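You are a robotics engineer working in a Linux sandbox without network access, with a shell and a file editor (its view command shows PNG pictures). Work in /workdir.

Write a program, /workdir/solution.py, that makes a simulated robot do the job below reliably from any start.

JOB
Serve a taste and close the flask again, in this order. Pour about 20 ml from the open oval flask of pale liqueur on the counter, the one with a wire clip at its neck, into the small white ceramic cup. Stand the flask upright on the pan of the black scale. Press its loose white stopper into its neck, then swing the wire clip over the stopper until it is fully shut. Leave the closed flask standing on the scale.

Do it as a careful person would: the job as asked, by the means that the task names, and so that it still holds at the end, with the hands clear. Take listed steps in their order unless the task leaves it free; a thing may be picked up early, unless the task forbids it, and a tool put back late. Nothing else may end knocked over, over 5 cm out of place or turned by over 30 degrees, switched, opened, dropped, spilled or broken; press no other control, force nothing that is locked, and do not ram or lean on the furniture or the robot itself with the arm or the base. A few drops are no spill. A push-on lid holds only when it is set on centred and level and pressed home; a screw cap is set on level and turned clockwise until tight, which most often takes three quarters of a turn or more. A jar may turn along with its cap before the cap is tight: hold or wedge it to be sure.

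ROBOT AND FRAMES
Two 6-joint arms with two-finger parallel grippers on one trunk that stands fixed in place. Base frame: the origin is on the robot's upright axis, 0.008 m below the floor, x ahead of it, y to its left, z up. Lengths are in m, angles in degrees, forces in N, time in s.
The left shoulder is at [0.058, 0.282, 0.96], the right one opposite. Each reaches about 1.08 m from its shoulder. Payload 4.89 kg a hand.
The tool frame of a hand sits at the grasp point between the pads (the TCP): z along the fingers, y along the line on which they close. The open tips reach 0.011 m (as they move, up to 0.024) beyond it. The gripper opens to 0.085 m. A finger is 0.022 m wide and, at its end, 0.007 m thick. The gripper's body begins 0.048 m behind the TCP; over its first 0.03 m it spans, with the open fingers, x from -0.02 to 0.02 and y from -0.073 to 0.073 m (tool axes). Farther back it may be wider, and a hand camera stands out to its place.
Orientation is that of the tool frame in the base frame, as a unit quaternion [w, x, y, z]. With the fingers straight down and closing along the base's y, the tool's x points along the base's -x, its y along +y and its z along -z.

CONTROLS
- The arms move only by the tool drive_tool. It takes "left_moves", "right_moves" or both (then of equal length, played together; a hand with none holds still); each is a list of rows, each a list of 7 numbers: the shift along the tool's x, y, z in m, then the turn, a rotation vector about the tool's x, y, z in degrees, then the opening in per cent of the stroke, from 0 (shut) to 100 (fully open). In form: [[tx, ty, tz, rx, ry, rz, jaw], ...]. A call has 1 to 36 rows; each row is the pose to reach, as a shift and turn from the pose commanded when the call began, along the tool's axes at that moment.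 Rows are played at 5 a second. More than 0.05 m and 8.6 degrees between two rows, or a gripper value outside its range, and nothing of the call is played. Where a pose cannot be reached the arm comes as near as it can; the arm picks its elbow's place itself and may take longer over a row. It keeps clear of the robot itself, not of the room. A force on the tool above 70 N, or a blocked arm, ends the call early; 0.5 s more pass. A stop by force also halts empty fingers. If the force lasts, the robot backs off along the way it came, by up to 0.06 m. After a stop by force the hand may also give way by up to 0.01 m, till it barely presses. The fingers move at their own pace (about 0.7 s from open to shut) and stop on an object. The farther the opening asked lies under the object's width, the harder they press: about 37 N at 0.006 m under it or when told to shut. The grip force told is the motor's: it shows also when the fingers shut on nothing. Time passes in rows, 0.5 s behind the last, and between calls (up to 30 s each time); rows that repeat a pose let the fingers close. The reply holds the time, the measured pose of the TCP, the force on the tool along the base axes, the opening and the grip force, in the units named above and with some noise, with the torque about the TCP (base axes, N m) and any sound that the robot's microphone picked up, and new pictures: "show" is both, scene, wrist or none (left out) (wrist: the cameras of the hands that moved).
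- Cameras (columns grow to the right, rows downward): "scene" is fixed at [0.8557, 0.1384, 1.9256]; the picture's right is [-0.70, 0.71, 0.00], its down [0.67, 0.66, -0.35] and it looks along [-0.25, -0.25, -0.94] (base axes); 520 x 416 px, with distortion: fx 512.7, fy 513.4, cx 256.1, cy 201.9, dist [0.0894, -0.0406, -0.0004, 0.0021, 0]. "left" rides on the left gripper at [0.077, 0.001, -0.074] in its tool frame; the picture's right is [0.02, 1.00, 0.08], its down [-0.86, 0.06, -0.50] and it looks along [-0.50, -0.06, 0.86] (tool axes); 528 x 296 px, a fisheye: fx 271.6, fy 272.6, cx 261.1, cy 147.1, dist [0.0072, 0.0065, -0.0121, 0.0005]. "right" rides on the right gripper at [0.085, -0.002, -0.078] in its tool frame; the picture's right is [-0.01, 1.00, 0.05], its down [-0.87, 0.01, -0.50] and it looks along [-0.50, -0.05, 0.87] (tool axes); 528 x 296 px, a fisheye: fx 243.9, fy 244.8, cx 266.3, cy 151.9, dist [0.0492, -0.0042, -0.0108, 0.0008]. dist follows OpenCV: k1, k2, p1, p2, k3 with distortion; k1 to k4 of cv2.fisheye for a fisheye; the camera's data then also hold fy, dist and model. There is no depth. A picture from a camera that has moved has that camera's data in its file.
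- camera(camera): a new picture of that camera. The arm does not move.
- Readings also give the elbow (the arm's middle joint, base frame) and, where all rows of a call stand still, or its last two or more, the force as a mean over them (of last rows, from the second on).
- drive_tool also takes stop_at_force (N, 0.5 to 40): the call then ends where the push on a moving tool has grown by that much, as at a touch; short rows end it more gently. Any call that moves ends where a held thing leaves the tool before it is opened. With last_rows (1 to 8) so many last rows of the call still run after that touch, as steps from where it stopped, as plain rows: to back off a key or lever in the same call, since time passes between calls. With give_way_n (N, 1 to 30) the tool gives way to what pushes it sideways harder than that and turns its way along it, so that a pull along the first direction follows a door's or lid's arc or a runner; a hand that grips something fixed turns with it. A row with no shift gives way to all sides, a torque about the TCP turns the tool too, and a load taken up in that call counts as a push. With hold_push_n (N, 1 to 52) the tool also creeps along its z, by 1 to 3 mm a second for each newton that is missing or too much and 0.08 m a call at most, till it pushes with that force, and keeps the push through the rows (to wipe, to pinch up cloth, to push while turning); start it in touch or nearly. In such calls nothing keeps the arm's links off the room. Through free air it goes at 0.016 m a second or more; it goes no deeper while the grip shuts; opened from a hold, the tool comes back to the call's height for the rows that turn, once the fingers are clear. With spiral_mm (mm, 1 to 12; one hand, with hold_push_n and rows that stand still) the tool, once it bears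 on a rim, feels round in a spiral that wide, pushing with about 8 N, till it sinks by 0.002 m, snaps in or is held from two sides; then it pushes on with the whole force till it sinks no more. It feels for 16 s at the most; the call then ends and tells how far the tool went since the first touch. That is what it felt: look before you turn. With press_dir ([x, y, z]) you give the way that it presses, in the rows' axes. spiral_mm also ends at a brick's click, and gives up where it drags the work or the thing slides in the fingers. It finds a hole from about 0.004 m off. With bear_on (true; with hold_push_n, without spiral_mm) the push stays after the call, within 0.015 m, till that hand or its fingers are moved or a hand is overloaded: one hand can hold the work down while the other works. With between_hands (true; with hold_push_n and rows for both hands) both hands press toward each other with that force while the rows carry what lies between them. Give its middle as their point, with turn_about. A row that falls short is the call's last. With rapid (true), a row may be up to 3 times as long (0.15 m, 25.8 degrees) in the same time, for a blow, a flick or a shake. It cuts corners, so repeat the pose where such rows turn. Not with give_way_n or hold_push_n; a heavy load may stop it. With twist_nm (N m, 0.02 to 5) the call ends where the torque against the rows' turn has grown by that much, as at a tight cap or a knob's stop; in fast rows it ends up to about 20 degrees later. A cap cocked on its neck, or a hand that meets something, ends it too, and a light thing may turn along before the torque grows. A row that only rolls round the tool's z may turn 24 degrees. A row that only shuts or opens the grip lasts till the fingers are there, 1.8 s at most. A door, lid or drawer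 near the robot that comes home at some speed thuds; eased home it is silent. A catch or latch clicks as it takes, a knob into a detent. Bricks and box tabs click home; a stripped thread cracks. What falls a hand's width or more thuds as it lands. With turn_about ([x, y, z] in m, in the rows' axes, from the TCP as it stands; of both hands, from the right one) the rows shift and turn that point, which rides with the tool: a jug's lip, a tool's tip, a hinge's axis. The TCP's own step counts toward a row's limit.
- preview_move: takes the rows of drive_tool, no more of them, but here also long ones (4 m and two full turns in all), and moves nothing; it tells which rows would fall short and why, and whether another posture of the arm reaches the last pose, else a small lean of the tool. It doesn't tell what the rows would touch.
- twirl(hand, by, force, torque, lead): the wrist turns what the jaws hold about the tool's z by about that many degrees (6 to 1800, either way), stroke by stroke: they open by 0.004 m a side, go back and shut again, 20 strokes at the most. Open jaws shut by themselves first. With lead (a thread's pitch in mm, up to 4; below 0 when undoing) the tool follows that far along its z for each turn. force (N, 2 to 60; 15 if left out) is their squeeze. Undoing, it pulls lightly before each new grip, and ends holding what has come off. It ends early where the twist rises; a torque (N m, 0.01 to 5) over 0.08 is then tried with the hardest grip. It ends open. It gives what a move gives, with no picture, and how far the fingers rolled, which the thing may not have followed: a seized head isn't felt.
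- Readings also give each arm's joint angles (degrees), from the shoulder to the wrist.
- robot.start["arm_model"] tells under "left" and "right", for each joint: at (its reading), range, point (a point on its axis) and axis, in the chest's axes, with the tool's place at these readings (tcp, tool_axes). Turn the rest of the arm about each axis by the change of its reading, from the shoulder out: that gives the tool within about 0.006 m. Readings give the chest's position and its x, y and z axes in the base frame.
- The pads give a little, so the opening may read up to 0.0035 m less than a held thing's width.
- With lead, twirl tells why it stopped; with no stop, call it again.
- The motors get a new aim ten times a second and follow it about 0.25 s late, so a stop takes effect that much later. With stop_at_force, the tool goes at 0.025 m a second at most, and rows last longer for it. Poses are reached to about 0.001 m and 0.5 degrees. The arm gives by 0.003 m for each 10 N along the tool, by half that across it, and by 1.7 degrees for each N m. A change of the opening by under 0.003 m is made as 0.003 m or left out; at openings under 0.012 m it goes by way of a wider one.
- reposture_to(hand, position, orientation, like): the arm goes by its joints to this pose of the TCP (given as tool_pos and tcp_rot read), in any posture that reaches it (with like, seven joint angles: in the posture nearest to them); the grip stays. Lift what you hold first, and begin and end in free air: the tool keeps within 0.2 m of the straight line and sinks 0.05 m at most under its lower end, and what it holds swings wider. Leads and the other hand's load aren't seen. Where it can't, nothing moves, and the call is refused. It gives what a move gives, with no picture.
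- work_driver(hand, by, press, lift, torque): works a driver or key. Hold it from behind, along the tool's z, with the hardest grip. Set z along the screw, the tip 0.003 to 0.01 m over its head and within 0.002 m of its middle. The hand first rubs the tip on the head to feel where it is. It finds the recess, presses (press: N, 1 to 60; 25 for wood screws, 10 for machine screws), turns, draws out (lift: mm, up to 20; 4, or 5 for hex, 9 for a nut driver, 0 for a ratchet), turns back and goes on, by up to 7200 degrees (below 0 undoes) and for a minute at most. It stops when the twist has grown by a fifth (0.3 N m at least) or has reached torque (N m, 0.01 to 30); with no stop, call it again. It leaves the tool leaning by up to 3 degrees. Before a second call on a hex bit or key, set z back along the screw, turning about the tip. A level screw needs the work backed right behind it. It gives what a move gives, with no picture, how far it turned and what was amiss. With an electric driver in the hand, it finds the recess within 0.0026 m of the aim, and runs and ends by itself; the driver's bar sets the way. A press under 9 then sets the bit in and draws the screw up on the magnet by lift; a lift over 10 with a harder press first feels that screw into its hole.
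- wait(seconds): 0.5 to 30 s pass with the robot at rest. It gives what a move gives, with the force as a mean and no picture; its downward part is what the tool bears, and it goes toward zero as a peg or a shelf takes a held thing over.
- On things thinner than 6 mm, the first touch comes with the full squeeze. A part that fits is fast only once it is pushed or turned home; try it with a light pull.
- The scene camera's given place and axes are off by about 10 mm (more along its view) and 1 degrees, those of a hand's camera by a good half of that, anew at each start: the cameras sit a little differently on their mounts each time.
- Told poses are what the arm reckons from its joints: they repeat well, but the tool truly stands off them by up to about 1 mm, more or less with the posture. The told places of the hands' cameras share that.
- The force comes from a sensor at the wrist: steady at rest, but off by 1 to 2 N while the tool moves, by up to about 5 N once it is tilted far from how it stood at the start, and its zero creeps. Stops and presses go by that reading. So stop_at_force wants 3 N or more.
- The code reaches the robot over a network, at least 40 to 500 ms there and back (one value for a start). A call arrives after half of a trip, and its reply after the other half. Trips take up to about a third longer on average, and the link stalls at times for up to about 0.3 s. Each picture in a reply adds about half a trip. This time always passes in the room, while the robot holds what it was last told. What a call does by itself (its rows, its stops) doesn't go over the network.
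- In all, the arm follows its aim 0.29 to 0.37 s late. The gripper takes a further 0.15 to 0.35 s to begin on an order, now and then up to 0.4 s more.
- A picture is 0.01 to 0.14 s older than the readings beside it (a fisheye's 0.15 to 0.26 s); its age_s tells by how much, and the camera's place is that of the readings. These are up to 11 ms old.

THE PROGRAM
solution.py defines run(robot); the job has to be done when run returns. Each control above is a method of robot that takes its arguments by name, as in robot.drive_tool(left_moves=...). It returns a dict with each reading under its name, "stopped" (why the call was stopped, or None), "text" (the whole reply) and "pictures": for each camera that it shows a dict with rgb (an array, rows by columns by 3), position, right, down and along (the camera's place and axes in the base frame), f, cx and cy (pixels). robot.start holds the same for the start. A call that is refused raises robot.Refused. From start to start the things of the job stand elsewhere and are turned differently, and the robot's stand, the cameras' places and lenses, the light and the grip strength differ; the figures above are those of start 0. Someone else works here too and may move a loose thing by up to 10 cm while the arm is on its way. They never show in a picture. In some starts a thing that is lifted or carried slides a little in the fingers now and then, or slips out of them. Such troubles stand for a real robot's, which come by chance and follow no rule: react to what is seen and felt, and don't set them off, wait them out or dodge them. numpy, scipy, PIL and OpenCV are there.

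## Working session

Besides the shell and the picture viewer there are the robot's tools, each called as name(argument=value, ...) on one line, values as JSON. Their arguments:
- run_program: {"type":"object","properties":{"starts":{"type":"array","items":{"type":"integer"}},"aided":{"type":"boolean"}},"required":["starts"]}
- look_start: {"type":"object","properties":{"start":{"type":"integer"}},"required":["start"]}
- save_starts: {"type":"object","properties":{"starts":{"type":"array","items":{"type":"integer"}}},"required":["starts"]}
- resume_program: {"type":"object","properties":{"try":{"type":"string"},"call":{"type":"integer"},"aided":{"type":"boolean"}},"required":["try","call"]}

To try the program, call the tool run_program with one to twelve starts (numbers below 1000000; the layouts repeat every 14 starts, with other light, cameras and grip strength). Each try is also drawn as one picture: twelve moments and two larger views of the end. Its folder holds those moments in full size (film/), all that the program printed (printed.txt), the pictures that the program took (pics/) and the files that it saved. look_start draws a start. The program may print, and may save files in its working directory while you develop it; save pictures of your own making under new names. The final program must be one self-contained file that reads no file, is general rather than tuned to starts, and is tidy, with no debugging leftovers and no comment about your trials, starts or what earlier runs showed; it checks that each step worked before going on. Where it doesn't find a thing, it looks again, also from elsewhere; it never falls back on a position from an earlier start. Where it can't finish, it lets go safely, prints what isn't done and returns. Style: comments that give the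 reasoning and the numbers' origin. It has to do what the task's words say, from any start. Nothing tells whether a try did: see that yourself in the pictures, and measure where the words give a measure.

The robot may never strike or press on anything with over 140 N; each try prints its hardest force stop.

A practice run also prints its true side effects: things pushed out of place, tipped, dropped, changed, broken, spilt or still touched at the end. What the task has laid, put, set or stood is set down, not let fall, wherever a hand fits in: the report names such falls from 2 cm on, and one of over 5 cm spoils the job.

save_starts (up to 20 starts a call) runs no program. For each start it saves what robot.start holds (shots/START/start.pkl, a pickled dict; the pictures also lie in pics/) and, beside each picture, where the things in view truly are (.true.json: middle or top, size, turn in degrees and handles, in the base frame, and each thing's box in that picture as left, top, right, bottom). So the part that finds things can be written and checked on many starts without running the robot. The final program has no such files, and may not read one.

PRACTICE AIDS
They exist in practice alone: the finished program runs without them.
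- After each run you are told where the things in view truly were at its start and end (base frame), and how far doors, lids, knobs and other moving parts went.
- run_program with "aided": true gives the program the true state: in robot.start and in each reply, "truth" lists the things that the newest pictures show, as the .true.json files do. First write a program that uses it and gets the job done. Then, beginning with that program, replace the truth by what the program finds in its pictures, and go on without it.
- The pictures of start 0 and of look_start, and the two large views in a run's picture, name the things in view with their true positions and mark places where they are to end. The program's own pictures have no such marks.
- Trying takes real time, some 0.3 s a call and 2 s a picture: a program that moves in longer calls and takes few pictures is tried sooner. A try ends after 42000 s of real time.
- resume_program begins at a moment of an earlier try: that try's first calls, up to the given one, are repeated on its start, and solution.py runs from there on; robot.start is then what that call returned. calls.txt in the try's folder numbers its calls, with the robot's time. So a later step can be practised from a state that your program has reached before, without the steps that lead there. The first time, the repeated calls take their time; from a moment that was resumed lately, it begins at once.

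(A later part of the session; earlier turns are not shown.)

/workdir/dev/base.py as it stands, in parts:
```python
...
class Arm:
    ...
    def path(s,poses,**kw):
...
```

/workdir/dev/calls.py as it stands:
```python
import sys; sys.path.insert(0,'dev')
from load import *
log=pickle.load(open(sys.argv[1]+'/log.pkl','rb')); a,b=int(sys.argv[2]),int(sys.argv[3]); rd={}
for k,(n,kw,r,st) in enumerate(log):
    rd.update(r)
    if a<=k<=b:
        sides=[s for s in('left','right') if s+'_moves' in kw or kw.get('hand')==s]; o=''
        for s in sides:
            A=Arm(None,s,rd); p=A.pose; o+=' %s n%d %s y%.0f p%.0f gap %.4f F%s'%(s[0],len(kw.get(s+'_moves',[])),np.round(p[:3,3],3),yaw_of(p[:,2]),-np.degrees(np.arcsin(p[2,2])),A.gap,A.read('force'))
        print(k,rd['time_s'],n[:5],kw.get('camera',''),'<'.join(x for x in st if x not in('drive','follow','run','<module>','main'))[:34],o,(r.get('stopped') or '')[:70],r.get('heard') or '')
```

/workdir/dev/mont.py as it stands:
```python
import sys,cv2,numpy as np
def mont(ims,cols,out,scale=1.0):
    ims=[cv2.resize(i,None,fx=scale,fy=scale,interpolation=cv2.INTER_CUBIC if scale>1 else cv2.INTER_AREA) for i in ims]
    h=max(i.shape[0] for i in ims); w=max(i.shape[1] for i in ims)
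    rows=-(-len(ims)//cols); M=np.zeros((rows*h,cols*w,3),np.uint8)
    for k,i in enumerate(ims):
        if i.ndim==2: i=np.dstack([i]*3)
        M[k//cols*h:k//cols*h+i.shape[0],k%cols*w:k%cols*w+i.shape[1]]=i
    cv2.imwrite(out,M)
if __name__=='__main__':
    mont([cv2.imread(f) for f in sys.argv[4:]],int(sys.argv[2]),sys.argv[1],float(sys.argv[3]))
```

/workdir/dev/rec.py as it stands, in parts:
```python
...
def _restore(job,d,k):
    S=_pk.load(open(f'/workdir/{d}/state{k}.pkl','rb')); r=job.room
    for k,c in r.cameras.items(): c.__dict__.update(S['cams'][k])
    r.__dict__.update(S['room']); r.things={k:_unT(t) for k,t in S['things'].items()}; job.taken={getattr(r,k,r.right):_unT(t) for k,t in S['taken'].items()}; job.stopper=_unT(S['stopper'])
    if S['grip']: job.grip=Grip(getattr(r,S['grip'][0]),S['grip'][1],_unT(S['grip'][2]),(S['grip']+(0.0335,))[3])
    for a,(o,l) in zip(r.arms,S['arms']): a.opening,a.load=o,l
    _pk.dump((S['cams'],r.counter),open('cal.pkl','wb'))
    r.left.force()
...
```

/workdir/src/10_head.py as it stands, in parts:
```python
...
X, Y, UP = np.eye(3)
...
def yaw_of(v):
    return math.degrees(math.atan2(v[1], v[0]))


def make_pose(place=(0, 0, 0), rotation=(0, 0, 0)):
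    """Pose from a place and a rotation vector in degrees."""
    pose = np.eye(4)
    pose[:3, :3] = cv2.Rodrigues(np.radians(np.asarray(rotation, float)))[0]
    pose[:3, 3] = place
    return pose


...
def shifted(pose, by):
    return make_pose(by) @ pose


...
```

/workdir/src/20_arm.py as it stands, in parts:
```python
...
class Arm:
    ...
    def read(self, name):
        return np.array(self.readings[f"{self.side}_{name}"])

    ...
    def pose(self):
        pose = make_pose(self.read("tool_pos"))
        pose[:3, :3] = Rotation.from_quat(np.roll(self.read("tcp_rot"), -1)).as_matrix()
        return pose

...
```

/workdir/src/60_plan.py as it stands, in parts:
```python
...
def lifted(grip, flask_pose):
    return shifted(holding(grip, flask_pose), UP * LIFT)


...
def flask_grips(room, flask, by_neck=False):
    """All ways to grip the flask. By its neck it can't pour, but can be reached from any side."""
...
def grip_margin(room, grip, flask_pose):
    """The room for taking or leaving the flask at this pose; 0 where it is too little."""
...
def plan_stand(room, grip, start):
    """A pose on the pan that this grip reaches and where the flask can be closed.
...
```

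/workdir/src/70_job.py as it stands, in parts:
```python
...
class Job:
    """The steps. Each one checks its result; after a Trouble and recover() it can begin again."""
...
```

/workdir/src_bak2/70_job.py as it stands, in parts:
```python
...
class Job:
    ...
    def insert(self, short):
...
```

```bash
cd /workdir && sed -n '/STEP stand/,/STEP plug/p' runs/045_start88/debug.txt | cut -c1-130 | head -40; python dev/calls.py runs/045_start88 0 640 | grep "clasp" | awk 'NR%2==0' | cut -c1-150
```

```text
147 STEP stand
155 track_flask flask sup 0.35 moved 0.0 0.0 err [-0.6  1.8 -1. ] tilt 1.5/1 yaw -0.8
155 confirm scale sup 0.50 moved 1.0 0.1 err [ 1.  -0.3 -0.5] tilt 0.0/0
162 confirm flask sup 0.33 moved 1.1 1.2 err [-0.2  3.8 -0.9] tilt 0.0/0 yaw -2.2
167 confirm flask sup 0.34 moved 0.5 0.2 err [-0.2  3.2 -0.9] tilt 0.0/0 yaw -2.4
170 confirm flask sup 0.27 moved 1.2 0.8 err [ 0.1  2.1 -0.9] tilt 0.0/0 yaw -1.6
180 track_flask flask sup 0.38 moved 0.1 0.0 err [-0.5  2.1 -0.8] tilt 0.7/0 yaw -1.9
186 track_flask flask sup 0.36 moved 0.0 0.0 err [-0.6  2.1 -0.9] tilt 0.8/0 yaw -1.9
186 confirm scale sup 0.50 moved 0.0 0.0 err [ 1.  -0.3 -0.5] tilt 0.0/0
193 confirm flask sup 0.36 moved 1.0 0.8 err [-0.1  3.5 -0.9] tilt 0.0/0 yaw -2.8
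198 confirm flask sup 0.34 moved 0.0 0.0 err [-0.1  3.5 -0.9] tilt 0.0/0 yaw -2.8
201 confirm flask sup 0.27 moved 1.2 1.6 err [ 0.2  2.4 -0.9] tilt 0.0/0 yaw -1.2
211 track_flask flask sup 0.40 moved 0.0 0.0 err [-0.2  2.5 -0.3] tilt 1.1/0 yaw -0.2
217 track_flask flask sup 0.38 moved 0.1 0.0 err [-0.4  3.2 -0.3] tilt 0.8/0 yaw -0.2
217 confirm scale sup 0.51 moved 0.0 0.0 err [ 1.  -0.3 -0.5] tilt 0.0/0
224 confirm flask sup 0.35 moved 2.6 1.2 err [-0.6  3.5 -0.9] tilt 0.0/0 yaw -2.2
225 stand RAISED Trouble("the flask can't be gripped as needed")
225 STEP recover
225 STEP stand
229 confirm flask sup 0.34 moved 0.4 0.1 err [-0.2  3.6 -0.9] tilt 0.0/0 yaw -2.3
232 confirm flask sup 0.29 moved 1.5 1.2 err [-0.1  2.1 -0.9] tilt 0.0/0 yaw -1.1
242 track_flask flask sup 0.39 moved 0.1 0.0 err [-0.3  1.6 -1.5] tilt 0.8/0 yaw 0.0
248 track_flask flask sup 0.37 moved 0.1 0.0 err [-0.4  3.1 -0.9] tilt 0.8/0 yaw 0.0
248 confirm scale sup 0.50 moved 0.5 0.4 err [ 1.3  0.1 -0.5] tilt 0.0/0
255 confirm flask sup 0.34 moved 2.3 1.0 err [-0.3  2.8 -0.9] tilt 0.0/0 yaw -2.0
260 confirm flask sup 0.34 moved 0.0 0.1 err [-0.3  2.9 -0.9] tilt 0.0/0 yaw -2.1
263 confirm flask sup 0.27 moved 0.7 1.0 err [ 0.1  2.3 -0.9] tilt 0.0/0 yaw -1.1
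273 track_flask flask sup 0.38 moved 1.1 0.6 err [-0.1  3.1 -0.1] tilt 1.1/0 yaw 0.2
279 track_flask flask sup 0.37 moved 0.1 0.0 err [ 0.1  2.5 -0.6] tilt 1.3/0 yaw 0.2
279 confirm scale sup 0.50 moved 0.8 0.5 err [ 1.  -0.7 -0.5] tilt 0.0/0
286 confirm flask sup 0.35 moved 2.1 1.8 err [-0.   3.1 -0.9] tilt 0.0/0 yaw -1.8
291 confirm flask sup 0.32 moved 0.0 0.1 err [-0.   3.2 -0.9] tilt 0.0/0 yaw -1.8
294 confirm flask sup 0.26 moved 0.8 1.3 err [ 0.3  2.4 -0.9] tilt 0.0/0 yaw -0.5
304 track_flask flask sup 0.39 moved 0.1 0.0 err [-0.1  2.7 -0.4] tilt 1.2/0 yaw -0.4
310 track_flask flask sup 0.38 moved 0.0 0.0 err [-0.1  2.5 -0.8] tilt 0.9/0 yaw -0.4
310 confirm scale sup 0.50 moved 0.0 0.0 err [ 1.  -0.7 -0.5] tilt 0.0/0
317 confirm flask sup 0.34 moved 1.6 1.3 err [ 0.3  2.4 -0.9] tilt 0.0/0 yaw -1.3
318 stand RAISED Trouble("the flask can't be gripped as needed")
318 STEP recover
318 STEP stand
56 123.2 drive  grip<clasp<lift_flask<hold_flask_f  r n3 [ 0.857 -0.078  0.927] y94 p18 gap 0.0333 F[ 1.1 -0.3  4.7]  
173 399.4 drive  grip<clasp<lift_flask<hold_flask_f  r n3 [ 0.821 -0.021  0.927] y99 p18 gap 0.0333 F[ 1.6 -0.7  4.2]  
204 469.8 drive  grip<clasp<lift_flask<hold_flask_f  r n3 [ 0.822 -0.022  0.928] y101 p18 gap 0.0333 F[ 1.7 -0.6  4.4]  
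235 540.9 drive  grip<clasp<lift_flask<hold_flask_f  r n3 [ 0.821 -0.024  0.927] y100 p18 gap 0.0333 F[ 1.4 -0.5  4.9]  
266 610.9 drive  grip<clasp<lift_flask<hold_flask_f  r n3 [ 0.821 -0.022  0.927] y100 p18 gap 0.0333 F[ 2.2 -0.7  4.6]  
297 681.8 drive  grip<clasp<lift_flask<hold_flask_f  r n3 [ 0.822 -0.023  0.927] y100 p18 gap 0.0333 F[ 1.7 -0.5  4.7]  
328 752.3 drive  grip<clasp<lift_flask<hold_flask_f  r n3 [ 0.82  -0.022  0.927] y100 p18 gap 0.0333 F[ 2.  -0.3  4.4]  
359 823.1 drive  grip<clasp<lift_flask<hold_flask_f  r n3 [ 0.821 -0.022  0.928] y100 p18 gap 0.0333 F[ 2.3 -0.4  4.2]  
390 894.7 drive  grip<clasp<lift_flask<hold_flask_f  r n3 [ 0.821 -0.023  0.927] y99 p18 gap 0.0333 F[ 2.1 -0.5  4.5]  
421 965.5 drive  grip<clasp<lift_flask<hold_flask_f  r n3 [ 0.821 -0.022  0.928] y100 p18 gap 0.0333 F[ 2.7 -0.1  4.2]  
452 1036.8 drive  grip<clasp<lift_flask<hold_flask_f  r n3 [ 0.822 -0.022  0.927] y100 p18 gap 0.0333 F[ 2.2 -0.6  4.4]  
483 1107.9 drive  grip<clasp<lift_flask<hold_flask_f  r n3 [ 0.822 -0.022  0.927] y100 p18 gap 0.0333 F[ 2.4 -0.3  5. ]  
514 1178.5 drive  grip<clasp<lift_flask<hold_flask_f  r n3 [ 0.821 -0.022  0.927] y99 p18 gap 0.0333 F[2.4 0.6 4.7]  
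545 1249.7 drive  grip<clasp<lift_flask<hold_flask_f  r n3 [ 0.821 -0.023  0.927] y101 p18 gap 0.0333 F[2.2 0.  4.6]  
576 1320.7 drive  grip<clasp<lift_flask<hold_flask_f  r n3 [ 0.82  -0.022  0.927] y98 p18 gap 0.0333 F[1.9 0.1 4.8]  
609 1393.4 drive  grip<clasp<lift_flask<hold_flask_f  l n3 [ 0.821 -0.022  0.928] y-80 p10 gap 0.0333 F[-3.1  4.5 -1.2]  
```

```bash
cd /workdir && export OMP_NUM_THREADS=1; cat dev/t_why.py; cat > /tmp/w88.py <<'EOF'
import sys; sys.path.insert(0,'dev')
from load import *
import load
exec(open('dev/rec.py').read(),load.__dict__)
d='runs/045_start88'; log=pickle.load(open(d+'/log.pkl','rb'))
class R:
    def __init__(s,k):
        s.start={}
        for l in log[:k+1]: s.start.update(l[2])
    def wait(s,**k): return {}
os.chdir('/tmp')
job=Job(R(225)); load._restore(job,d,225); room=job.room; fl=room.things['flask']
print({k:(np.round(t.pose[:3,3],3),round(yaw_of(t.pose[:,0]))) for k,t in room.things.items()})
for dx,dy,dyaw in((0,0,0),(0,0,2),(0,0,-2),(0,0.003,0),(0,-0.003,0),(0.003,0,0),(-0.003,0,0)):
    p=shifted(fl.pose,(dx,dy,0))@make_pose(rotation=UP*dyaw)
    print(dx,dy,dyaw,[(g.arm.side[0],g.flipped,round(grip_margin(room,g,p),4),round(plan_stand(room,g,lifted(g,p))[0],4)) for g in flask_grips(room,fl) if grip_margin(room,g,p)])
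for g in flask_grips(room,fl):
    if g.arm.side=='left':
        ms=sorted([(round(grip_margin(room,g,make_pose(pl,UP*y)),4),round(grip_margin(room,flask_grips(room,fl)[12],make_pose(pl,UP*y)),4),np.round(pl[:2],2).tolist(),y) for pl in room.ground for y in range(0,360,20)],key=lambda r:-r[0]*r[1])[:4]
        if ms[0][0]*ms[0][1]: print(g.flipped,ms)
EOF
python /tmp/w88.py
```

```text
import sys; sys.path.insert(0,'dev')
from t_fake import *
def mk(n):
    R=rooms()[n%14]; rb=Fake(R['start']); rb.width=0; job=Job(rb); room=rb.room=job.room
    room.counter,room.pan_on_scale,room.clutter,room.mounts=R['counter'],R['pan'],R['clutter'],R['mounts']
    room.things={k:Thing(SIGNS[k].shape,*v) for k,v in R['things'].items()}; room.ground=[t.pose[:3,3] for t in room.things.values()]
    for a in room.arms: rb.put(a,a.home,False)
    return job,room
def why(room,arm,pose,fl,obs,gap,load=NOTHING):
    j=arm.solve(pose,fl)
    if arm.leeway(j)<=0: return 'J%.0f'%arm.leeway(j)
    s=arm.spheres(j,gap,load); own=s[:len(s)-len(load)]
    v=dict(j=.002*arm.leeway(j),o=gap_between(s,obs),f=(own[:,2]-own[:,3]).min()-room.counter,c=.005+gap_between(s,room.clutter)); k=min(v,key=v.get); return '%s%.0f'%(k,v[k]*1000)
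if __name__=='__main__':
  for n in map(int,sys.argv[1:]):
    job,room=mk(n); f=room.things['flask']; print(n,{k:(t.pose[:2,3].round(2),round(yaw_of(t.pose[:,0]))) for k,t in room.things.items()})
    for g in flask_grips(room,f):
        m=grip_margin(room,g,f.pose); t=holding(g,f.pose)
        if not m: continue
        st=lifted(g,f.pose); pp=plan_pour(room,g,st)
        print('  ',g.arm.side,g.flipped,'yaw %.0f pitch %.0f m %.0f'%(yaw_of(t[:,2]),-np.degrees(np.arcsin(t[2,2])),m*1000),'stand %.0f'%(1000*plan_stand(room,g,st)[0]),'pour %.0f'%(1000*pp[0]))
        if pp[0]: continue
        res=[]
        for lean,yaw in itertools.product((25,12),range(0,360,10)):
            p=Pour(yaw,lean); poses=[pour_pose(room,g,p,t) for t in np.linspace(FIRST_TILT,104,4)]; poses+=straight(poses[0],pour_start(room,g,p),(.1,30))
            w=[why(room,g.arm,q,g.flipped,room.obstacles('flask','cup'),g.width,g.flask.spheres()) for q in poses]
            res.append((min(float(x[1:]) for x in w),lean,yaw,w,poses))
        for r in sorted(res,key=lambda r:-r[0])[:2]:
            p=Pour(r[2],r[1]); print('       ',r[1:4],r[0]>3 and (can_carry(room,g,st,pour_start(room,g,p)),plan_watch(room,g,p,r[4])[0]))
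{'cup': (array([0.734, 0.16 , 0.849]), 0), 'stopper': (array([ 0.744, -0.025,  0.849]), 0), 'scale': (array([ 0.808, -0.222,  0.849]), 164), 'flask': (array([ 0.82 , -0.023,  0.849]), 99)}
0 0 0 [('r', False, 0.022, 0.0), ('r', False, 0.0081, 0.0)]
0 0 2 [('l', True, 0.0086, np.float64(0.014)), ('r', False, 0.0234, 0.0), ('r', False, np.float64(0.0074), 0.0)]
0 0 -2 [('r', False, 0.021, 0.0), ('r', False, 0.0062, 0.0)]
0 0.003 0 [('r', False, 0.0219, 0.0), ('r', False, 0.0079, 0.0)]
0 -0.003 0 [('r', False, 0.0222, 0.0), ('r', False, np.float64(0.0079), 0.0)]
0.003 0 0 [('r', False, 0.022, 0.0), ('r', False, 0.0082, 0.0)]
-0.003 0 0 [('l', True, 0.0051, np.float64(0.014)), ('r', False, 0.022, 0.0), ('r', False, 0.0081, 0.0)]
True [(0.03, 0.03, [0.84, 0.04], 0), (0.03, 0.03, [0.76, 0.04], 0), (0.03, 0.03, [0.78, -0.08], 0), (0.03, 0.03, [0.82, 0.0], 0)]
True [(0.03, 0.03, [0.84, 0.04], 0), (0.03, 0.03, [0.84, -0.08], 0), (0.03, 0.03, [0.76, 0.04], 0), (0.03, 0.03, [0.78, -0.08], 0)]
True [(np.float64(0.0292), 0.03, [0.76, 0.04], 0), (np.float64(0.0292), 0.03, [0.78, -0.08], 0), (np.float64(0.0292), 0.03, [0.82, 0.04], 0), (0.0289, 0.03, [0.84, 0.04], 0)]
False [(0.0203, 0.0069, [0.76, -0.02], 80), (0.0055, 0.0246, [0.76, 0.04], 80), (0.0133, 0.008, [0.78, 0.08], 80), (0.0, 0.03, [0.84, 0.04], 0)]
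False [(0.006, 0.0069, [0.76, -0.02], 80), (0.0, 0.03, [0.84, 0.04], 0), (0.0, 0.03, [0.84, 0.04], 20), (0.0, 0.03, [0.84, 0.04], 40)]
```

```bash
cd /workdir; wc -l src/*.py; cat src/10_head.py src/20_arm.py
```

```text
  105 src/10_head.py
  207 src/20_arm.py
  171 src/30_view.py
  336 src/40_things.py
  215 src/50_room.py
  331 src/60_plan.py
  465 src/70_job.py
 1830 total
"""Serve a 20 ml taste from the clip-top flask, stand the flask on the scale and close it.

1. Both hands photograph the counter. The pictures calibrate the camera mounts, give the
   counter's height and show where flask, cup, stopper, scale and other things stand.
2. One hand rolls the flask over the cup while the other hand's camera reads the level in it.
3. The flask is stood on the pan and let go.
4. The left hand steadies the flask, which tips at a touch. The right hand presses the stopper
   in till it snaps, swings the clip up and presses it home till it clicks.

Lengths are in m, angles in degrees, forces in N. A pose is a 4 x 4 matrix in the base frame.
"""
import functools
import itertools
import math
from collections import namedtuple
from contextlib import contextmanager, suppress
from types import SimpleNamespace

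import cv2
import numpy as np
from scipy import ndimage
from scipy.optimize import least_squares
from scipy.spatial.distance import cdist
from scipy.spatial.transform import Rotation

X, Y, UP = np.eye(3)


class Trouble(Exception):
    """A step cannot be done; the text says why."""


def best_of(rated):
    """The choice with the highest merit among pairs of merit and choice; None if there is none."""
    return max(rated, key=lambda pair: pair[0], default=(0, None))[1]


# ------------------------------------------------------------------------------------ geometry

def unit(v):
    return v / np.maximum(np.linalg.norm(v, axis=-1, keepdims=True), 1e-12)


def heading(yaw):
    return np.array([math.cos(math.radians(yaw)), math.sin(math.radians(yaw)), 0.0])


def yaw_of(v):
    return math.degrees(math.atan2(v[1], v[0]))


def make_pose(place=(0, 0, 0), rotation=(0, 0, 0)):
    """Pose from a place and a rotation vector in degrees."""
    pose = np.eye(4)
    pose[:3, :3] = cv2.Rodrigues(np.radians(np.asarray(rotation, float)))[0]
    pose[:3, 3] = place
    return pose


def apply(pose, points):
    return np.asarray(points) @ pose[:3, :3].T + pose[:3, 3]


def shifted(pose, by):
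    return make_pose(by) @ pose


def step_between(a, b):
    """Shift and rotation vector that lead from pose a to pose b, along a's axes."""
    step = np.linalg.inv(a) @ b
    return step[:3, 3], Rotation.from_matrix(step[:3, :3]).as_rotvec(degrees=True)


def apart(a, b):
    """Distance and angle between two poses."""
    return tuple(float(np.linalg.norm(v)) for v in step_between(a, b))


def tool_pose(place, yaw, pitch):
    """Fingers towards `yaw` and `pitch` below level, closing level, the camera on top."""
    along = heading(yaw) * math.cos(math.radians(pitch)) - UP * math.sin(math.radians(pitch))
    closing = heading(yaw - 90)
    pose = make_pose(place)
    pose[:3, :3] = np.column_stack([np.cross(closing, along), closing, along])
    return pose


def backed(pose, distance):
    """The tool pose drawn back along its fingers."""
    return pose @ make_pose((0, 0, -distance))


def eased(rows):
    """Shares of a way, soft at both ends, none farther than 1/rows from the one before."""
    count = max(1, math.ceil(rows * math.pi / 2))
    return (1 - np.cos(np.pi * np.arange(1, count + 1) / count)) / 2


def straight(a, b, pace):
    """One pose per row along the line from a to b, at most `pace` (m, degrees) apart."""
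    shift, turn = step_between(a, b)
    rows = max(np.linalg.norm(shift) / pace[0], np.linalg.norm(turn) / pace[1])
    return [a @ make_pose(shift * share, turn * share) for share in eased(rows)]


# ---------------------------------------------------------------------------------------- arms

# Links, read off robot.start["arm_model"]: upper arm, forearm, the wrist's offset from the
# arm's plane, the link between the last two joints, and from the last joint to the TCP.
UPPER, FORE, OFFSET, WRIST, HAND = 0.425, 0.392, 0.134, 0.100, 0.242
SHOULDER = np.array([0.06, 0.42, 0.96])          # the left one; the right one is its mirror image
# The joints' ranges, cut where the elbow would meet the trunk (2nd) and the hand the wrist (5th).
JOINT_LOW = np.array([-170, -47, 2, -66, -152, -175])
JOINT_HIGH = np.array([170, 112, 164, 273, 152, 175])
STROKE, FINGER_WIDTH = 0.085, 0.022
TIP = 0.023                                      # finger tips beyond the TCP when nearly shut

# Most that one row moves and turns (the limits are 0.05 m and 8.6 degrees).
BRISK, CALM, SLOW, CREEP = (0.044, 7.5), (0.022, 4.5), (0.008, 2.5), (0.003, 1)
NOTHING = np.zeros((0, 4))                       # an empty set of spheres


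def hand_spheres(gap):
    """Spheres (x, y, z, radius) that cover a hand, in its tool frame. The camera's is the last."""
    tip = TIP - 0.012 * (gap / STROKE) ** 2      # the tips draw back as the fingers open
    half = gap / 2
    finger = [(0.005, half + 0.005, tip - 0.007, 0.008), (-0.005, half + 0.005, tip - 0.007, 0.008),
              (0, half + 0.008, tip - 0.02, 0.013), (0, half + 0.01, tip - 0.036, 0.015),
              (0, half + 0.016, tip - 0.054, 0.02), (0, 0.044 + gap / 10, -0.066, 0.022)]
    body = [(0, 0, z, 0.052) for z in np.linspace(-0.1, -0.27, 6)] + [(0.087, 0, -0.092, 0.03)]
    return np.array(finger + [(x, -y, z, r) for x, y, z, r in finger] + body)


def placed(pose, spheres):
    return np.column_stack([apply(pose, spheres[:, :3]), spheres[:, 3]])


def gap_between(a, b):
    """Least distance between two sets of spheres."""
    return float((cdist(a[:, :3], b[:, :3]) - a[:, None, 3] - b[None, :, 3]).min(initial=1.0))


def unblocked(eye, points, spheres):
    """Which points have none of the spheres between them and the eye."""
    ways, centres = unit(points - eye)[..., None, :], spheres[:, :3] - eye
    beyond = (centres * ways).sum(axis=-1) > np.linalg.norm(points - eye, axis=-1)[..., None]
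    beside = np.linalg.norm(np.cross(centres, ways), axis=-1) > spheres[:, 3]
    return (beyond | beside).all(axis=-1)


class Arm:
    """One arm: its newest readings, its geometry and its plain moves.

    The wrist has two postures. 'Flipped' (fifth joint below 0) keeps the wrist above a level
    hand, as a grip from the side needs; the other one reaches farther with the fingers down.
    """

    def __init__(self, robot, side, readings):
        self.robot, self.side, self.readings = robot, side, readings
        self.sign = 1 if side == "right" else -1
        self.shoulder = SHOULDER * (1, -self.sign, 1)
        self.opening = STROKE                    # the opening asked for
        self.load = NOTHING                      # spheres round what it holds, in the tool frame
        self.barred = np.zeros((0, 6))           # joint angles at which it has fallen short
        # Beside the trunk and short of the counter, at the height where the hands start.
        self.home = tool_pose((0.48, -0.32 * self.sign, 1.2), 25 * self.sign, 25)

    def read(self, name):
        return np.array(self.readings[f"{self.side}_{name}"])

    @property
    def pose(self):
        pose = make_pose(self.read("tool_pos"))
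        pose[:3, :3] = Rotation.from_quat(np.roll(self.read("tcp_rot"), -1)).as_matrix()
        return pose

    @property
    def joints(self):
        return np.delete(self.read("joint angles"), 2)      # the third reading is a dummy

    @property
    def flipped(self):
        return bool(self.joints[4] < 0)

    @property
    def gap(self):
        return float(self.read("finger_gap"))

    def solve(self, pose, flipped):
        """Joint angles for a tool pose with the elbow up, or None where it is out of reach."""
        along = pose[:3, 2]
        wrist = pose[:3, 3] - HAND * along - self.shoulder
        radius = math.hypot(wrist[0], wrist[1])
        if radius < 1.2 * OFFSET:
            return None
        pan = yaw_of(wrist) - math.degrees(math.asin(self.sign * OFFSET / radius))
        ahead, left = heading(pan), heading(pan + 90)
        link = unit(ahead * along[2] - UP * (along @ ahead)) * (1 if flipped else -1)
        far, high = (wrist - WRIST * link) @ ahead, (wrist - WRIST * link)[2]
        cosine = (far ** 2 + high ** 2 - UPPER ** 2 - FORE ** 2) / (2 * UPPER * FORE)
        if abs(cosine) > 1:
            return None
        elbow = math.acos(cosine)
        lift = math.atan2(far, high) - math.atan2(FORE * math.sin(elbow), UPPER + FORE * cosine)
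        bend = lift + elbow + math.pi / 2 - math.atan2(link @ ahead, link[2])
        swing = math.acos(np.clip(self.sign * along @ left, -1, 1)) * (-1 if flipped else 1)
        roll = self.sign * math.atan2(link @ pose[:3, 1], -link @ pose[:3, 0])
        joints = np.degrees([math.radians(self.sign * pan), lift, elbow, bend, swing, roll])
        joints[3] = (joints[3] + 76) % 360 - 76              # its range is -66 to 273
        return joints

    def chain(self, joints):
        """Tool pose at these joint angles, and spheres that cover the arm's links."""
        lift, elbow, bend, swing, roll = np.radians(joints[1:])
        ahead, left = heading(self.sign * joints[0]), heading(self.sign * joints[0] + 90)
        upper, fore, link = (ahead * math.sin(a) + UP * math.cos(a) for a in
                             (lift, lift + elbow, lift + elbow + math.pi / 2 - bend))
        aside = self.sign * OFFSET * left
        knee = self.shoulder + UPPER * upper
        end = knee + FORE * fore
        along = self.sign * left * math.cos(swing) - np.cross(link, left) * math.sin(swing)
        across = -link * math.cos(roll) - self.sign * np.cross(along, link) * math.sin(roll)
        pose = make_pose(end + aside + WRIST * link + HAND * along)
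        pose[:3, :3] = np.column_stack([across, np.cross(along, across), along])
        spheres = [(*(knee + aside - 0.1 * k * upper), 0.07) for k in range(3)]
        spheres += [(*(end - 0.065 * k * fore), 0.056) for k in range(7)]
        spheres += [(*(end + share * aside), 0.054) for share in (-0.2, 0.5)]
        spheres += [(*(end + aside + length * link), 0.054) for length in (-0.025, 0.02, 0.06)]
        return pose, np.array(spheres)

    def spheres(self, joints=None, gap=None, load=None):
        """Spheres round links, hand and load; what is left out is taken as it is now."""
        pose, links = self.chain(self.joints if joints is None else joints)
        carried = [hand_spheres(self.gap if gap is None else gap),
                   self.load if load is None else load]
        return np.vstack([links, placed(pose, np.vstack(carried))])

    @staticmethod
    def leeway(joints):
        """Degrees left to the nearest joint limit, to a straight elbow or a straight wrist."""
        if joints is None:
            return -90.0
        return float(min((joints - JOINT_LOW).min(), (JOINT_HIGH - joints).min(),
                         (joints[2] - 12) / 2, abs(joints[4]) - 8))

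    def swing(self, a, b, pace):
        """Like straight(), but with all joints turning evenly, which gets round their limits."""
        first, last = self.solve(a, self.flipped), self.solve(b, self.flipped)
        if first is None or last is None:
            return straight(a, b, pace)
        poses = [self.chain(joints)[0] for joints in np.linspace(first, last, 11)]
        rows = 11 * max(max(np.divide(apart(*pair), pace)) for pair in zip(poses, poses[1:]))
        return [self.chain(first + (last - first) * share)[0] for share in eased(rows)]

    def note(self, reply):
        self.readings.update(reply)
        self.readings["sounds so far"] += f" {reply.get('heard') or ''}"
        return reply

    def times_heard(self, sound):
        return self.readings["sounds so far"].count(sound)

    def row(self, shift=(0, 0, 0), turn=(0, 0, 0)):
        return [float(v) for v in (*shift, *turn, 100 * self.opening / STROKE)]

    def drive(self, rows, **options):
        return self.note(self.robot.drive_tool(**{f"{self.side}_moves": rows}, **options))

    def follow(self, poses, aim=None, **options):
        """Play poses as rows. With stop_at_force, tells whether the hand touched something;
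        without, any stop is a Trouble.

        Rows count from the commanded pose. Where that is known, `aim` gives it, which is
        steadier than the reading by up to half a degree."""
        while poses:
            here = self.pose if aim is None else aim
            rows = [self.row(*step_between(here, pose)) for pose in poses[:36]]
            stopped, played = self.drive(rows, **options)["stopped"], len(rows)
            if stopped and "left the tool" in stopped and not len(self.load):
                # The fingers have only come free of something that both touched.
                played = 1 + np.argmin([apart(self.pose, pose)[0] for pose in poses[:36]])
            elif stopped and "stop_at_force" in options:
                return True
            elif stopped:
                raise Trouble(f"a move of the {self.side} hand ended early ({stopped})")
            poses, aim = poses[played:], None
        return False

    def move(self, pose, pace=CALM, **options):
        # The last pose is repeated: the arm lags by 0.37 s and a picture is up to 0.26 s old.
        return self.follow(straight(self.pose, pose, pace) + [pose], **options)

    def nudge(self, by, pace=SLOW, **options):
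        return self.move(shifted(self.pose, by), pace, **options)

    def grip(self, opening):
        self.opening = opening
        self.drive([self.row()] * 3)
        return self.gap

    def force(self):
        """The force on the tool at rest, as a mean."""
        self.note(self.robot.wait(seconds=0.6))
        return self.read("mean force")

    def reposture(self, pose, flipped):
        quaternion = np.roll(Rotation.from_matrix(pose[:3, :3]).as_quat(), 1)
        self.note(self.robot.reposture_to(
            hand=self.side, position=pose[:3, 3].tolist(), orientation=quaternion.tolist(),
            like=np.insert(self.solve(pose, flipped), 2, 0).tolist()))
```

```bash
cd /workdir; cat src/60_plan.py
```

```text
# ------------------------------------------------------------------------------------ planning

# The flask is gripped across its thin side where it is widest. Steeper than 20 degrees, the
# hand's camera would meet the neck.
GRIP_HEIGHT, GRIP_PITCHES, GRIP_OPENING = 0.078, (18, 10, 2), 0.07
LIFT = 0.05
FIRST_TILT, LAST_TILT = 56, 112                  # even a brimful flask pours nothing at the first
STEEP = 60                                       # the right hand reaches all the pan at this pitch
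STOPPER_OPENING = 0.044
FLATTEST, STEEPEST = 30, 110                     # pitches at which the hand clears the counter
BODY_HOLD, LIP_HOLD = 0.1, 0.17                  # heights at which the left hand holds the flask
HOLD_OPENING = 0.06
FORK_GAP = 0.0215                                # the fingers meet the clip's bar, not the stopper

Grip = namedtuple("Grip", "arm flipped flask width")         # the flask's pose is in the tool frame
Pour = namedtuple("Pour", "yaw lean")            # which way the flask tips, and how the hand slopes


def holding(grip, flask_pose):
    """The tool pose that brings the gripped flask to this pose."""
    return flask_pose @ np.linalg.inv(grip.flask.pose)


def approach(tool, share):
    """A pose on the slanting way to a grip. From its far end (1) the camera sees all the flask."""
    return shifted(backed(tool, 0.11 * share), UP * 0.045 * share)


def lifted(grip, flask_pose):
    return shifted(holding(grip, flask_pose), UP * LIFT)


def reaching_down(height, pitch):
    """The tool pose round an upright thing with the pads' lowest corners at this height."""
    return tool_pose((-0.002, 0, height), 0, pitch) @ make_pose((FINGER_WIDTH / 2, 0, -TIP))


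def flask_grips(room, flask, by_neck=False):
    """All ways to grip the flask. By its neck it can't pour, but can be reached from any side."""
    width = flask.size * (2 * LIP_RADIUS if by_neck else FLASK_THICKNESS)
    if by_neck:
        over_clip = HINGE_HEIGHT * flask.size + 0.0075
        holds = [make_pose(rotation=UP * way) @ reaching_down(over_clip, pitch)
                 for way in range(0, 360, 90) for pitch in (STEEP, FLATTEST)]
    else:
        holds = [tool_pose(UP * GRIP_HEIGHT * flask.size, way, pitch)
                 for way in (0, 180) for pitch in GRIP_PITCHES]
    return [Grip(arm, flipped, flask.at(np.linalg.inv(hold)), width)
            for arm, hold, flipped in itertools.product(room.arms, holds, (True, False))]


def grip_margin(room, grip, flask_pose):
    """The room for taking or leaving the flask at this pose; 0 where it is too little."""
    arm, obstacles = grip.arm, room.obstacles("flask")
    way = [approach(holding(grip, flask_pose), share) for share in np.linspace(0, 1, 5)]
    margin = room.margin(arm, way, grip.flipped, obstacles, GRIP_OPENING, NOTHING)
    if margin > 0.005:
        margin = min(margin, room.margin(arm, [lifted(grip, flask_pose)], grip.flipped, obstacles,
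                                         grip.width, grip.flask.spheres()))
    return margin if margin > 0.005 else 0.0


def can_carry(room, grip, start, goal):
    """Both poses may be in reach, and yet a joint's limit lie between them."""
    return any(room.ways(grip.arm, [start, goal], grip.flipped, room.obstacles("flask"),
                         grip.flask.spheres()))


def pour_pose(room, grip, pour, tilt):
    """The tool pose with the flask's lip over the cup, as low as flask and hand allow.

    The flask tips away from its clip, which so stays on top, and by `lean` away from the hand,
    which so stays clear of the counter."""
    cup, flask = room.things["cup"], grip.flask
    way = heading(90 - math.copysign(pour.lean, flask.pose[2, 0]))
    pose = make_pose(rotation=UP * (pour.yaw - yaw_of(way))) @ make_pose(
        rotation=np.cross(UP, way) * tilt)
    lip = apply(pose, (UP * FLASK_HEIGHT + way * LIP_RADIUS) * flask.size)
    rim = cup.spot(UP * CUP_HEIGHT)
    # Single drops fly on along the neck, so the lip stays low and short of the cup's middle.
    tool = holding(grip, shifted(pose, rim - heading(pour.yaw) * 0.012 - lip))
    spheres = placed(tool, np.vstack([flask.spheres(), hand_spheres(FLASK_THICKNESS)]))
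    beside = np.linalg.norm(spheres[:, :2] - rim[:2], axis=1) - spheres[:, 3] - CUP_RADIUS
    floor = np.interp(beside, (-0.004, 0.02), (rim[2] + 0.001, room.counter + 0.012))
    spare = 0.001 * max(0, 76 - tilt)            # higher while it is far from pouring
    return shifted(tool, UP * ((floor + spheres[:, 3] - spheres[:, 2]).max() + spare))


def pour_start(room, grip, pour):
    """The tool pose with the flask upright, from which it is tipped about the grip."""
    pose = pour_pose(room, grip, pour, 0)
    pose[:3, 3] = pour_pose(room, grip, pour, FIRST_TILT)[:3, 3] + UP * LIFT
    return pose


def plan_pour(room, grip, start):
    """The roomiest way to pour at which the other hand sees the level, with its lookout.

    Like the other plans for a grip that sets out from `start`, it comes after its merit, which
    is 0 where there is none."""
    ways = []
    for lean, yaw in itertools.product((25, 12), range(0, 360, 10)):
        pour = Pour(yaw, lean)
        if grip.arm.leeway(grip.arm.solve(pour_pose(room, grip, pour, 90), grip.flipped)) <= 0:
            continue
        poses = [pour_pose(room, grip, pour, tilt) for tilt in np.linspace(FIRST_TILT, 104, 4)]
        poses += straight(poses[0], pour_start(room, grip, pour), (0.1, 30))
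        margins = list(room.margins(grip.arm, poses, grip.flipped, room.obstacles("flask", "cup"),
                                    grip.width, grip.flask.spheres()))
        if min(margins) > 0.003:
            ways.append((min(margins) + np.mean(margins) / 2 + lean / 1e4, pour, poses))
    best = (0.0, None)
    for merit, pour, poses in sorted(ways, key=lambda way: -way[0]):
        if merit > best[0] and can_carry(room, grip, start, pour_start(room, grip, pour)):
            sight, lookout = plan_watch(room, grip, pour, poses)
            if merit * sight > best[0]:
                best = (merit * sight, (pour, lookout))
    return best


def plan_watch(room, grip, pour, poses):
    """The other hand's best lookout on the cup's far wall, and how good it is (0 to 1)."""
    cup, watcher = room.things["cup"], room.other(grip.arm)
    pourer = [grip.arm.spheres(grip.arm.solve(pose, grip.flipped), FLASK_THICKNESS,
                               grip.flask.spheres()) for pose in poses]
    obstacles = np.vstack([room.obstacles("flask"), *pourer])
    target = cup.spot(UP * CUP_HEIGHT) - heading(pour.yaw) * 0.03        # the neck is to show too
    best = (0.0, 0.0, None)
    # From under 60 degrees the rim hides the level; from over 75 the wall shrinks to nothing.
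    for distance in (0.19, 0.24, 0.32, 0.42):
        for lookout in room.lookouts(watcher, target, distance, (52, 60, 68), obstacles,
                                     (False, True)):
            steep = math.degrees(math.asin(unit(lookout.eye - cup.spot(UP * 0.024))[2]))
            if not 60 < steep < 72:
                continue
            _, in_sight = wall_in_sight(cup, (0.012, 0.024), lookout.eye, np.vstack(pourer[1:4]))
            sight = min(1, in_sight.sum(axis=1).min() / 9) * min(1, lookout.margin / 0.02)
            turn = apart(watcher.home, lookout.pose)[1] + 100 * (lookout.flipped != watcher.flipped)
            merit = sight + in_sight.mean() / 2 - distance - turn / 2000
            if sight > 0.5 and merit > best[0]:
                best = (merit, sight, lookout)
        if best[1] == 1:
            break
    return best[1:]


class Closing:
    """The hands' poses for closing the standing flask.

    The left hand comes level along the clip's hinge; the right one comes steeply across it."""

    def __init__(self, room, flask):
        self.flask = flask
        wide = flask.pose[:3, 0]
        self.hinge = yaw_of(wide * np.sign(wide @ (flask.pose[:3, 3] - room.left.shoulder)))
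        self.yaw = self.hinge + 90
        self.shutting = heading(yaw_of(wide) + 90)           # the way the clip's bar ends its swing
        self.pushed = self.shutting @ heading(self.yaw) > 0  # or is it pulled from the far side?

    def hold(self, height):
        # With the finger tips, 12 mm short of the TCP: that leaves more room for the right hand.
        return backed(tool_pose(self.flask.spot(UP * height), self.hinge, 0), 0.012)

    def overlook(self):
        """Short of the mouth, where the camera sees it, the clip and the fingers from above."""
        place = self.flask.spot(UP * FLASK_HEIGHT) + UP * 0.068 - heading(self.yaw) * 0.04
        return tool_pose(place, self.yaw, STEEP)

    def seat(self, stopper_in_hand):
        """The tool pose with the stopper's plug just at the mouth."""
        mouth = make_pose(self.flask.spot(UP * FLASK_HEIGHT), UP * self.yaw)
        return mouth @ np.linalg.inv(stopper_in_hand)

    def pinch(self, angle):
        """The pads on the clip's corners. They grip the last 9 mm of its side wires."""
        wire = clip_wire(angle)
        middle = wire.mean(axis=0) + (wire[1] - wire[0]) * (0.5 - 0.0045 / CLIP_REACH)
        return backed(tool_pose(self.flask.spot(middle), self.yaw, STEEP), 0.014)

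    def fork(self, beyond):
        """The finger tips behind the two ends of the clip's bar, this far past the neck's axis.

        As measured, 2 mm lower they rub on the stopper, and 3 mm higher they slip over the bar."""
        bar = self.flask.spot(UP * (HINGE_HEIGHT + CLIP_REACH)) + self.shutting * beyond
        edge = (-0.011, 0, -0.022) if self.pushed else (0.011, 0, -0.021)    # their front or back
        return tool_pose(bar, self.yaw, 65) @ make_pose(edge)

    def margin(self, room):
        """The least room that the two arms have for all this."""
        obstacles = room.obstacles("flask", "stopper")
        holds = [backed(self.hold(height), back)
                 for height in (BODY_HOLD, LIP_HOLD) for back in (0, 0.04, 0.08)]
        works = [self.pinch(CLIP_OPEN), self.fork(-0.02), self.fork(0.03),
                 shifted(self.fork(0), UP * 0.04)]
        return min(room.margin(room.left, holds, True, obstacles, 0.06, NOTHING),
                   room.margin(room.right, works, False, obstacles, 0.04, NOTHING))


def plan_stand(room, grip, start):
    """A pose on the pan that this grip reaches and where the flask can be closed.

    It is as near the pan's middle as the left arm's reach allows; 4 cm off, the foot is still
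    1 cm inside the pan's edge."""
    middle = room.pan[:3, 3]
    outward = yaw_of(middle - room.left.shoulder)
    poses = []
    for off, turn, way in itertools.product(np.arange(5) * 0.01, range(-20, 41, 5), (0, 180)):
        pose = make_pose(middle - heading(outward) * off, UP * (outward + turn + way))
        margin = min(grip_margin(room, grip, pose), 0.014)
        if margin:
            margin = min(margin, Closing(room, grip.flask.at(pose)).margin(room))
        if margin > 0.002:
            poses.append((margin * (1 - 9 * off - abs(turn) / 400), pose))
    for merit, pose in sorted(poses, key=lambda pair: -pair[0]):
        if can_carry(room, grip, start, lifted(grip, pose)):
            return merit, pose
    return 0.0, None


def plan_rest(purpose, room, grip, start):
    """A pose on the counter where this grip can leave the flask for one that suits the purpose."""
    poses = []
    for place, yaw in itertools.product(room.ground, range(0, 360, 20)):
        pose = make_pose(place, UP * yaw)
        beside = gap_between(grip.flask.at(pose).spheres(), room.obstacles("flask"))
        margin = beside > 0.03 and min(beside / 2, grip_margin(room, grip, pose))
        if margin:
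            poses.append((margin * (1 - abs(place[1])), pose))
    choices = []
    for then in flask_grips(room, grip.flask):
        merits = [margin * grip_margin(room, then, pose) for margin, pose in poses]
        if any(merits):
            pose = poses[np.argmax(merits)][1]
            reaches_pan = plan_stand(room, then, lifted(then, pose))[0] > 0
            choices.append((max(merits) * (1 + 99 * reaches_pan), pose, then))
    for merit, pose, then in sorted(choices, key=lambda choice: -choice[0]):
        if (can_carry(room, grip, start, lifted(grip, pose))
                and purpose(room, then, lifted(then, pose))[0]):
            return merit, pose
    return 0.0, None


def choose_grip(room, purpose):
    """The best grip on the standing flask: one that suits the purpose and then reaches the pan,
    else one that just suits it, else one that can move the flask to a handier place."""
    flask, rest = room.things["flask"], functools.partial(plan_rest, purpose)
    wishes = [(False, {purpose, plan_stand}), (False, {purpose}), (False, {rest})]
    if flask.shape is FLASK:                     # a plugged one would hang by its stopper
        wishes.append((True, {rest}))
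    for by_neck, planners in wishes:
        rated = []
        for grip in flask_grips(room, flask, by_neck):
            merit = grip_margin(room, grip, flask.pose)
            for planner in planners:
                merit = merit and merit * planner(room, grip, lifted(grip, flask.pose))[0]
            if merit:
                rated.append((merit, grip))
        if rated:
            return best_of(rated)
    raise Trouble("the flask can't be gripped as needed")


def stopper_grasps(shape):
    """Tool poses in the frame of a stopper that rests like this, each after its merit."""
    if shape is STOPPER:
        # The pads' lowest corners end just above the counter, so that they still hold the head
        # when it has slid by a centimetre. The flatter hand reaches farther.
        return [(0.02, reaching_down(0.0025, STEEP)), (0.0, reaching_down(0.0025, 45))]
    # The tips reach 3 mm past the head's middle, unless the head lies flat on the counter. To right
    # it, fingers that point the way it is tipped have to get flatter, the others steeper.
    head, back = shape.spheres[0, :3], TIP - (0.001 if shape.angle == 180 else 0.004)
    return [(min(turn, shape.angle) / 1e3, backed(tool_pose(head, yaw, pitch), back))
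            for pitch in range(FLATTEST, STEEPEST + 1, 10)
            for yaw, turn in ((0, pitch - FLATTEST), (180, STEEPEST - pitch))]


def stopper_margin(room, arm, pose, *beneath):
    """A hand's room on its way to this pose by the stopper; 0 where it is too little."""
    way = [backed(pose, back) for back in (0, 0.02, 0.04, 0.07)]
    margins = list(room.margins(arm, way, False, room.obstacles("stopper", *beneath),
                                STOPPER_OPENING, NOTHING))
    # The spheres round the finger tips are 2 mm too large.
    return 0.004 + min(margins) + np.mean(margins) if min(margins) > -0.002 else 0.0


def plan_stopper(room):
    """The hand that is to take the stopper, the stopper with its x turned that hand's way if it
    looks alike from all sides, and the tool pose in its frame.

    The left hand only fetches it from where the right one has no room."""
    stopper = room.things["stopper"]
    beneath = ["scale"] if stopper.pose[2, 3] > room.counter + SCALE_HEIGHT / 2 else []
    later = room.right.solve(Closing(room, room.things["flask"]).overlook(), False)
    yaws = [0] if stopper.shape.angle % 180 else range(0, 360, 10)
    for arm in (room.right, room.left):
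        choices = []
        for (merit, grasp), yaw in itertools.product(stopper_grasps(stopper.shape), yaws):
            pose = stopper.pose @ make_pose(rotation=UP * yaw)
            margin = stopper_margin(room, arm, pose @ grasp, *beneath)
            if margin:                           # better with little roll on the way to the flask
                roll = 0 if later is None else abs(arm.solve(pose @ grasp, False) - later)[5]
                choices.append((merit + margin - roll / 8e3, (arm, stopper.at(pose), grasp)))
        if choices:
            return best_of(choices)
    raise Trouble("neither hand has room at the stopper")


def plan_laying(room, arm, stopper):
    """A place near by where the right hand has room to take the stopper again, and the tool pose
    that sets it down there as upright as can be. From within 30 degrees of a rest it falls into
    that by itself."""
    def tool_at(place, yaw, pitch):
        head_in_hand = stopper.spheres()[0, :3]
        return tool_pose(place + UP * HEAD_MIDDLE, yaw, pitch) @ make_pose(-head_in_hand)

    def room_at(hand, *where):
        return stopper_margin(room, hand, shifted(tool_at(*where), UP * 0.01))

    pitch = best_of((tool_pose(UP, 0, pitch)[2, :3] @ stopper.pose[:3, 2], pitch)
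                    for pitch in range(FLATTEST, STEEPEST + 1))
    yaws, choices = range(0, 360, 30), []
    for place in room.ground:
        margin, yaw = max((room_at(arm, place, yaw, pitch), yaw) for yaw in yaws)
        if margin:
            again = np.mean([room_at(room.right, place, yaw, STEEP) for yaw in yaws])
            beside = min(gap_between(np.array([[*place, STOPPER_RADIUS]]), room.obstacles()), 0.07)
            merit = margin + 3 * again + beside - math.dist(place, arm.pose[:3, 3]) / 10
            choices.append((merit, (place, tool_at(place, yaw, pitch))))
    if not choices:
        raise Trouble("there is no room to set the stopper down")
    return best_of(choices)
```

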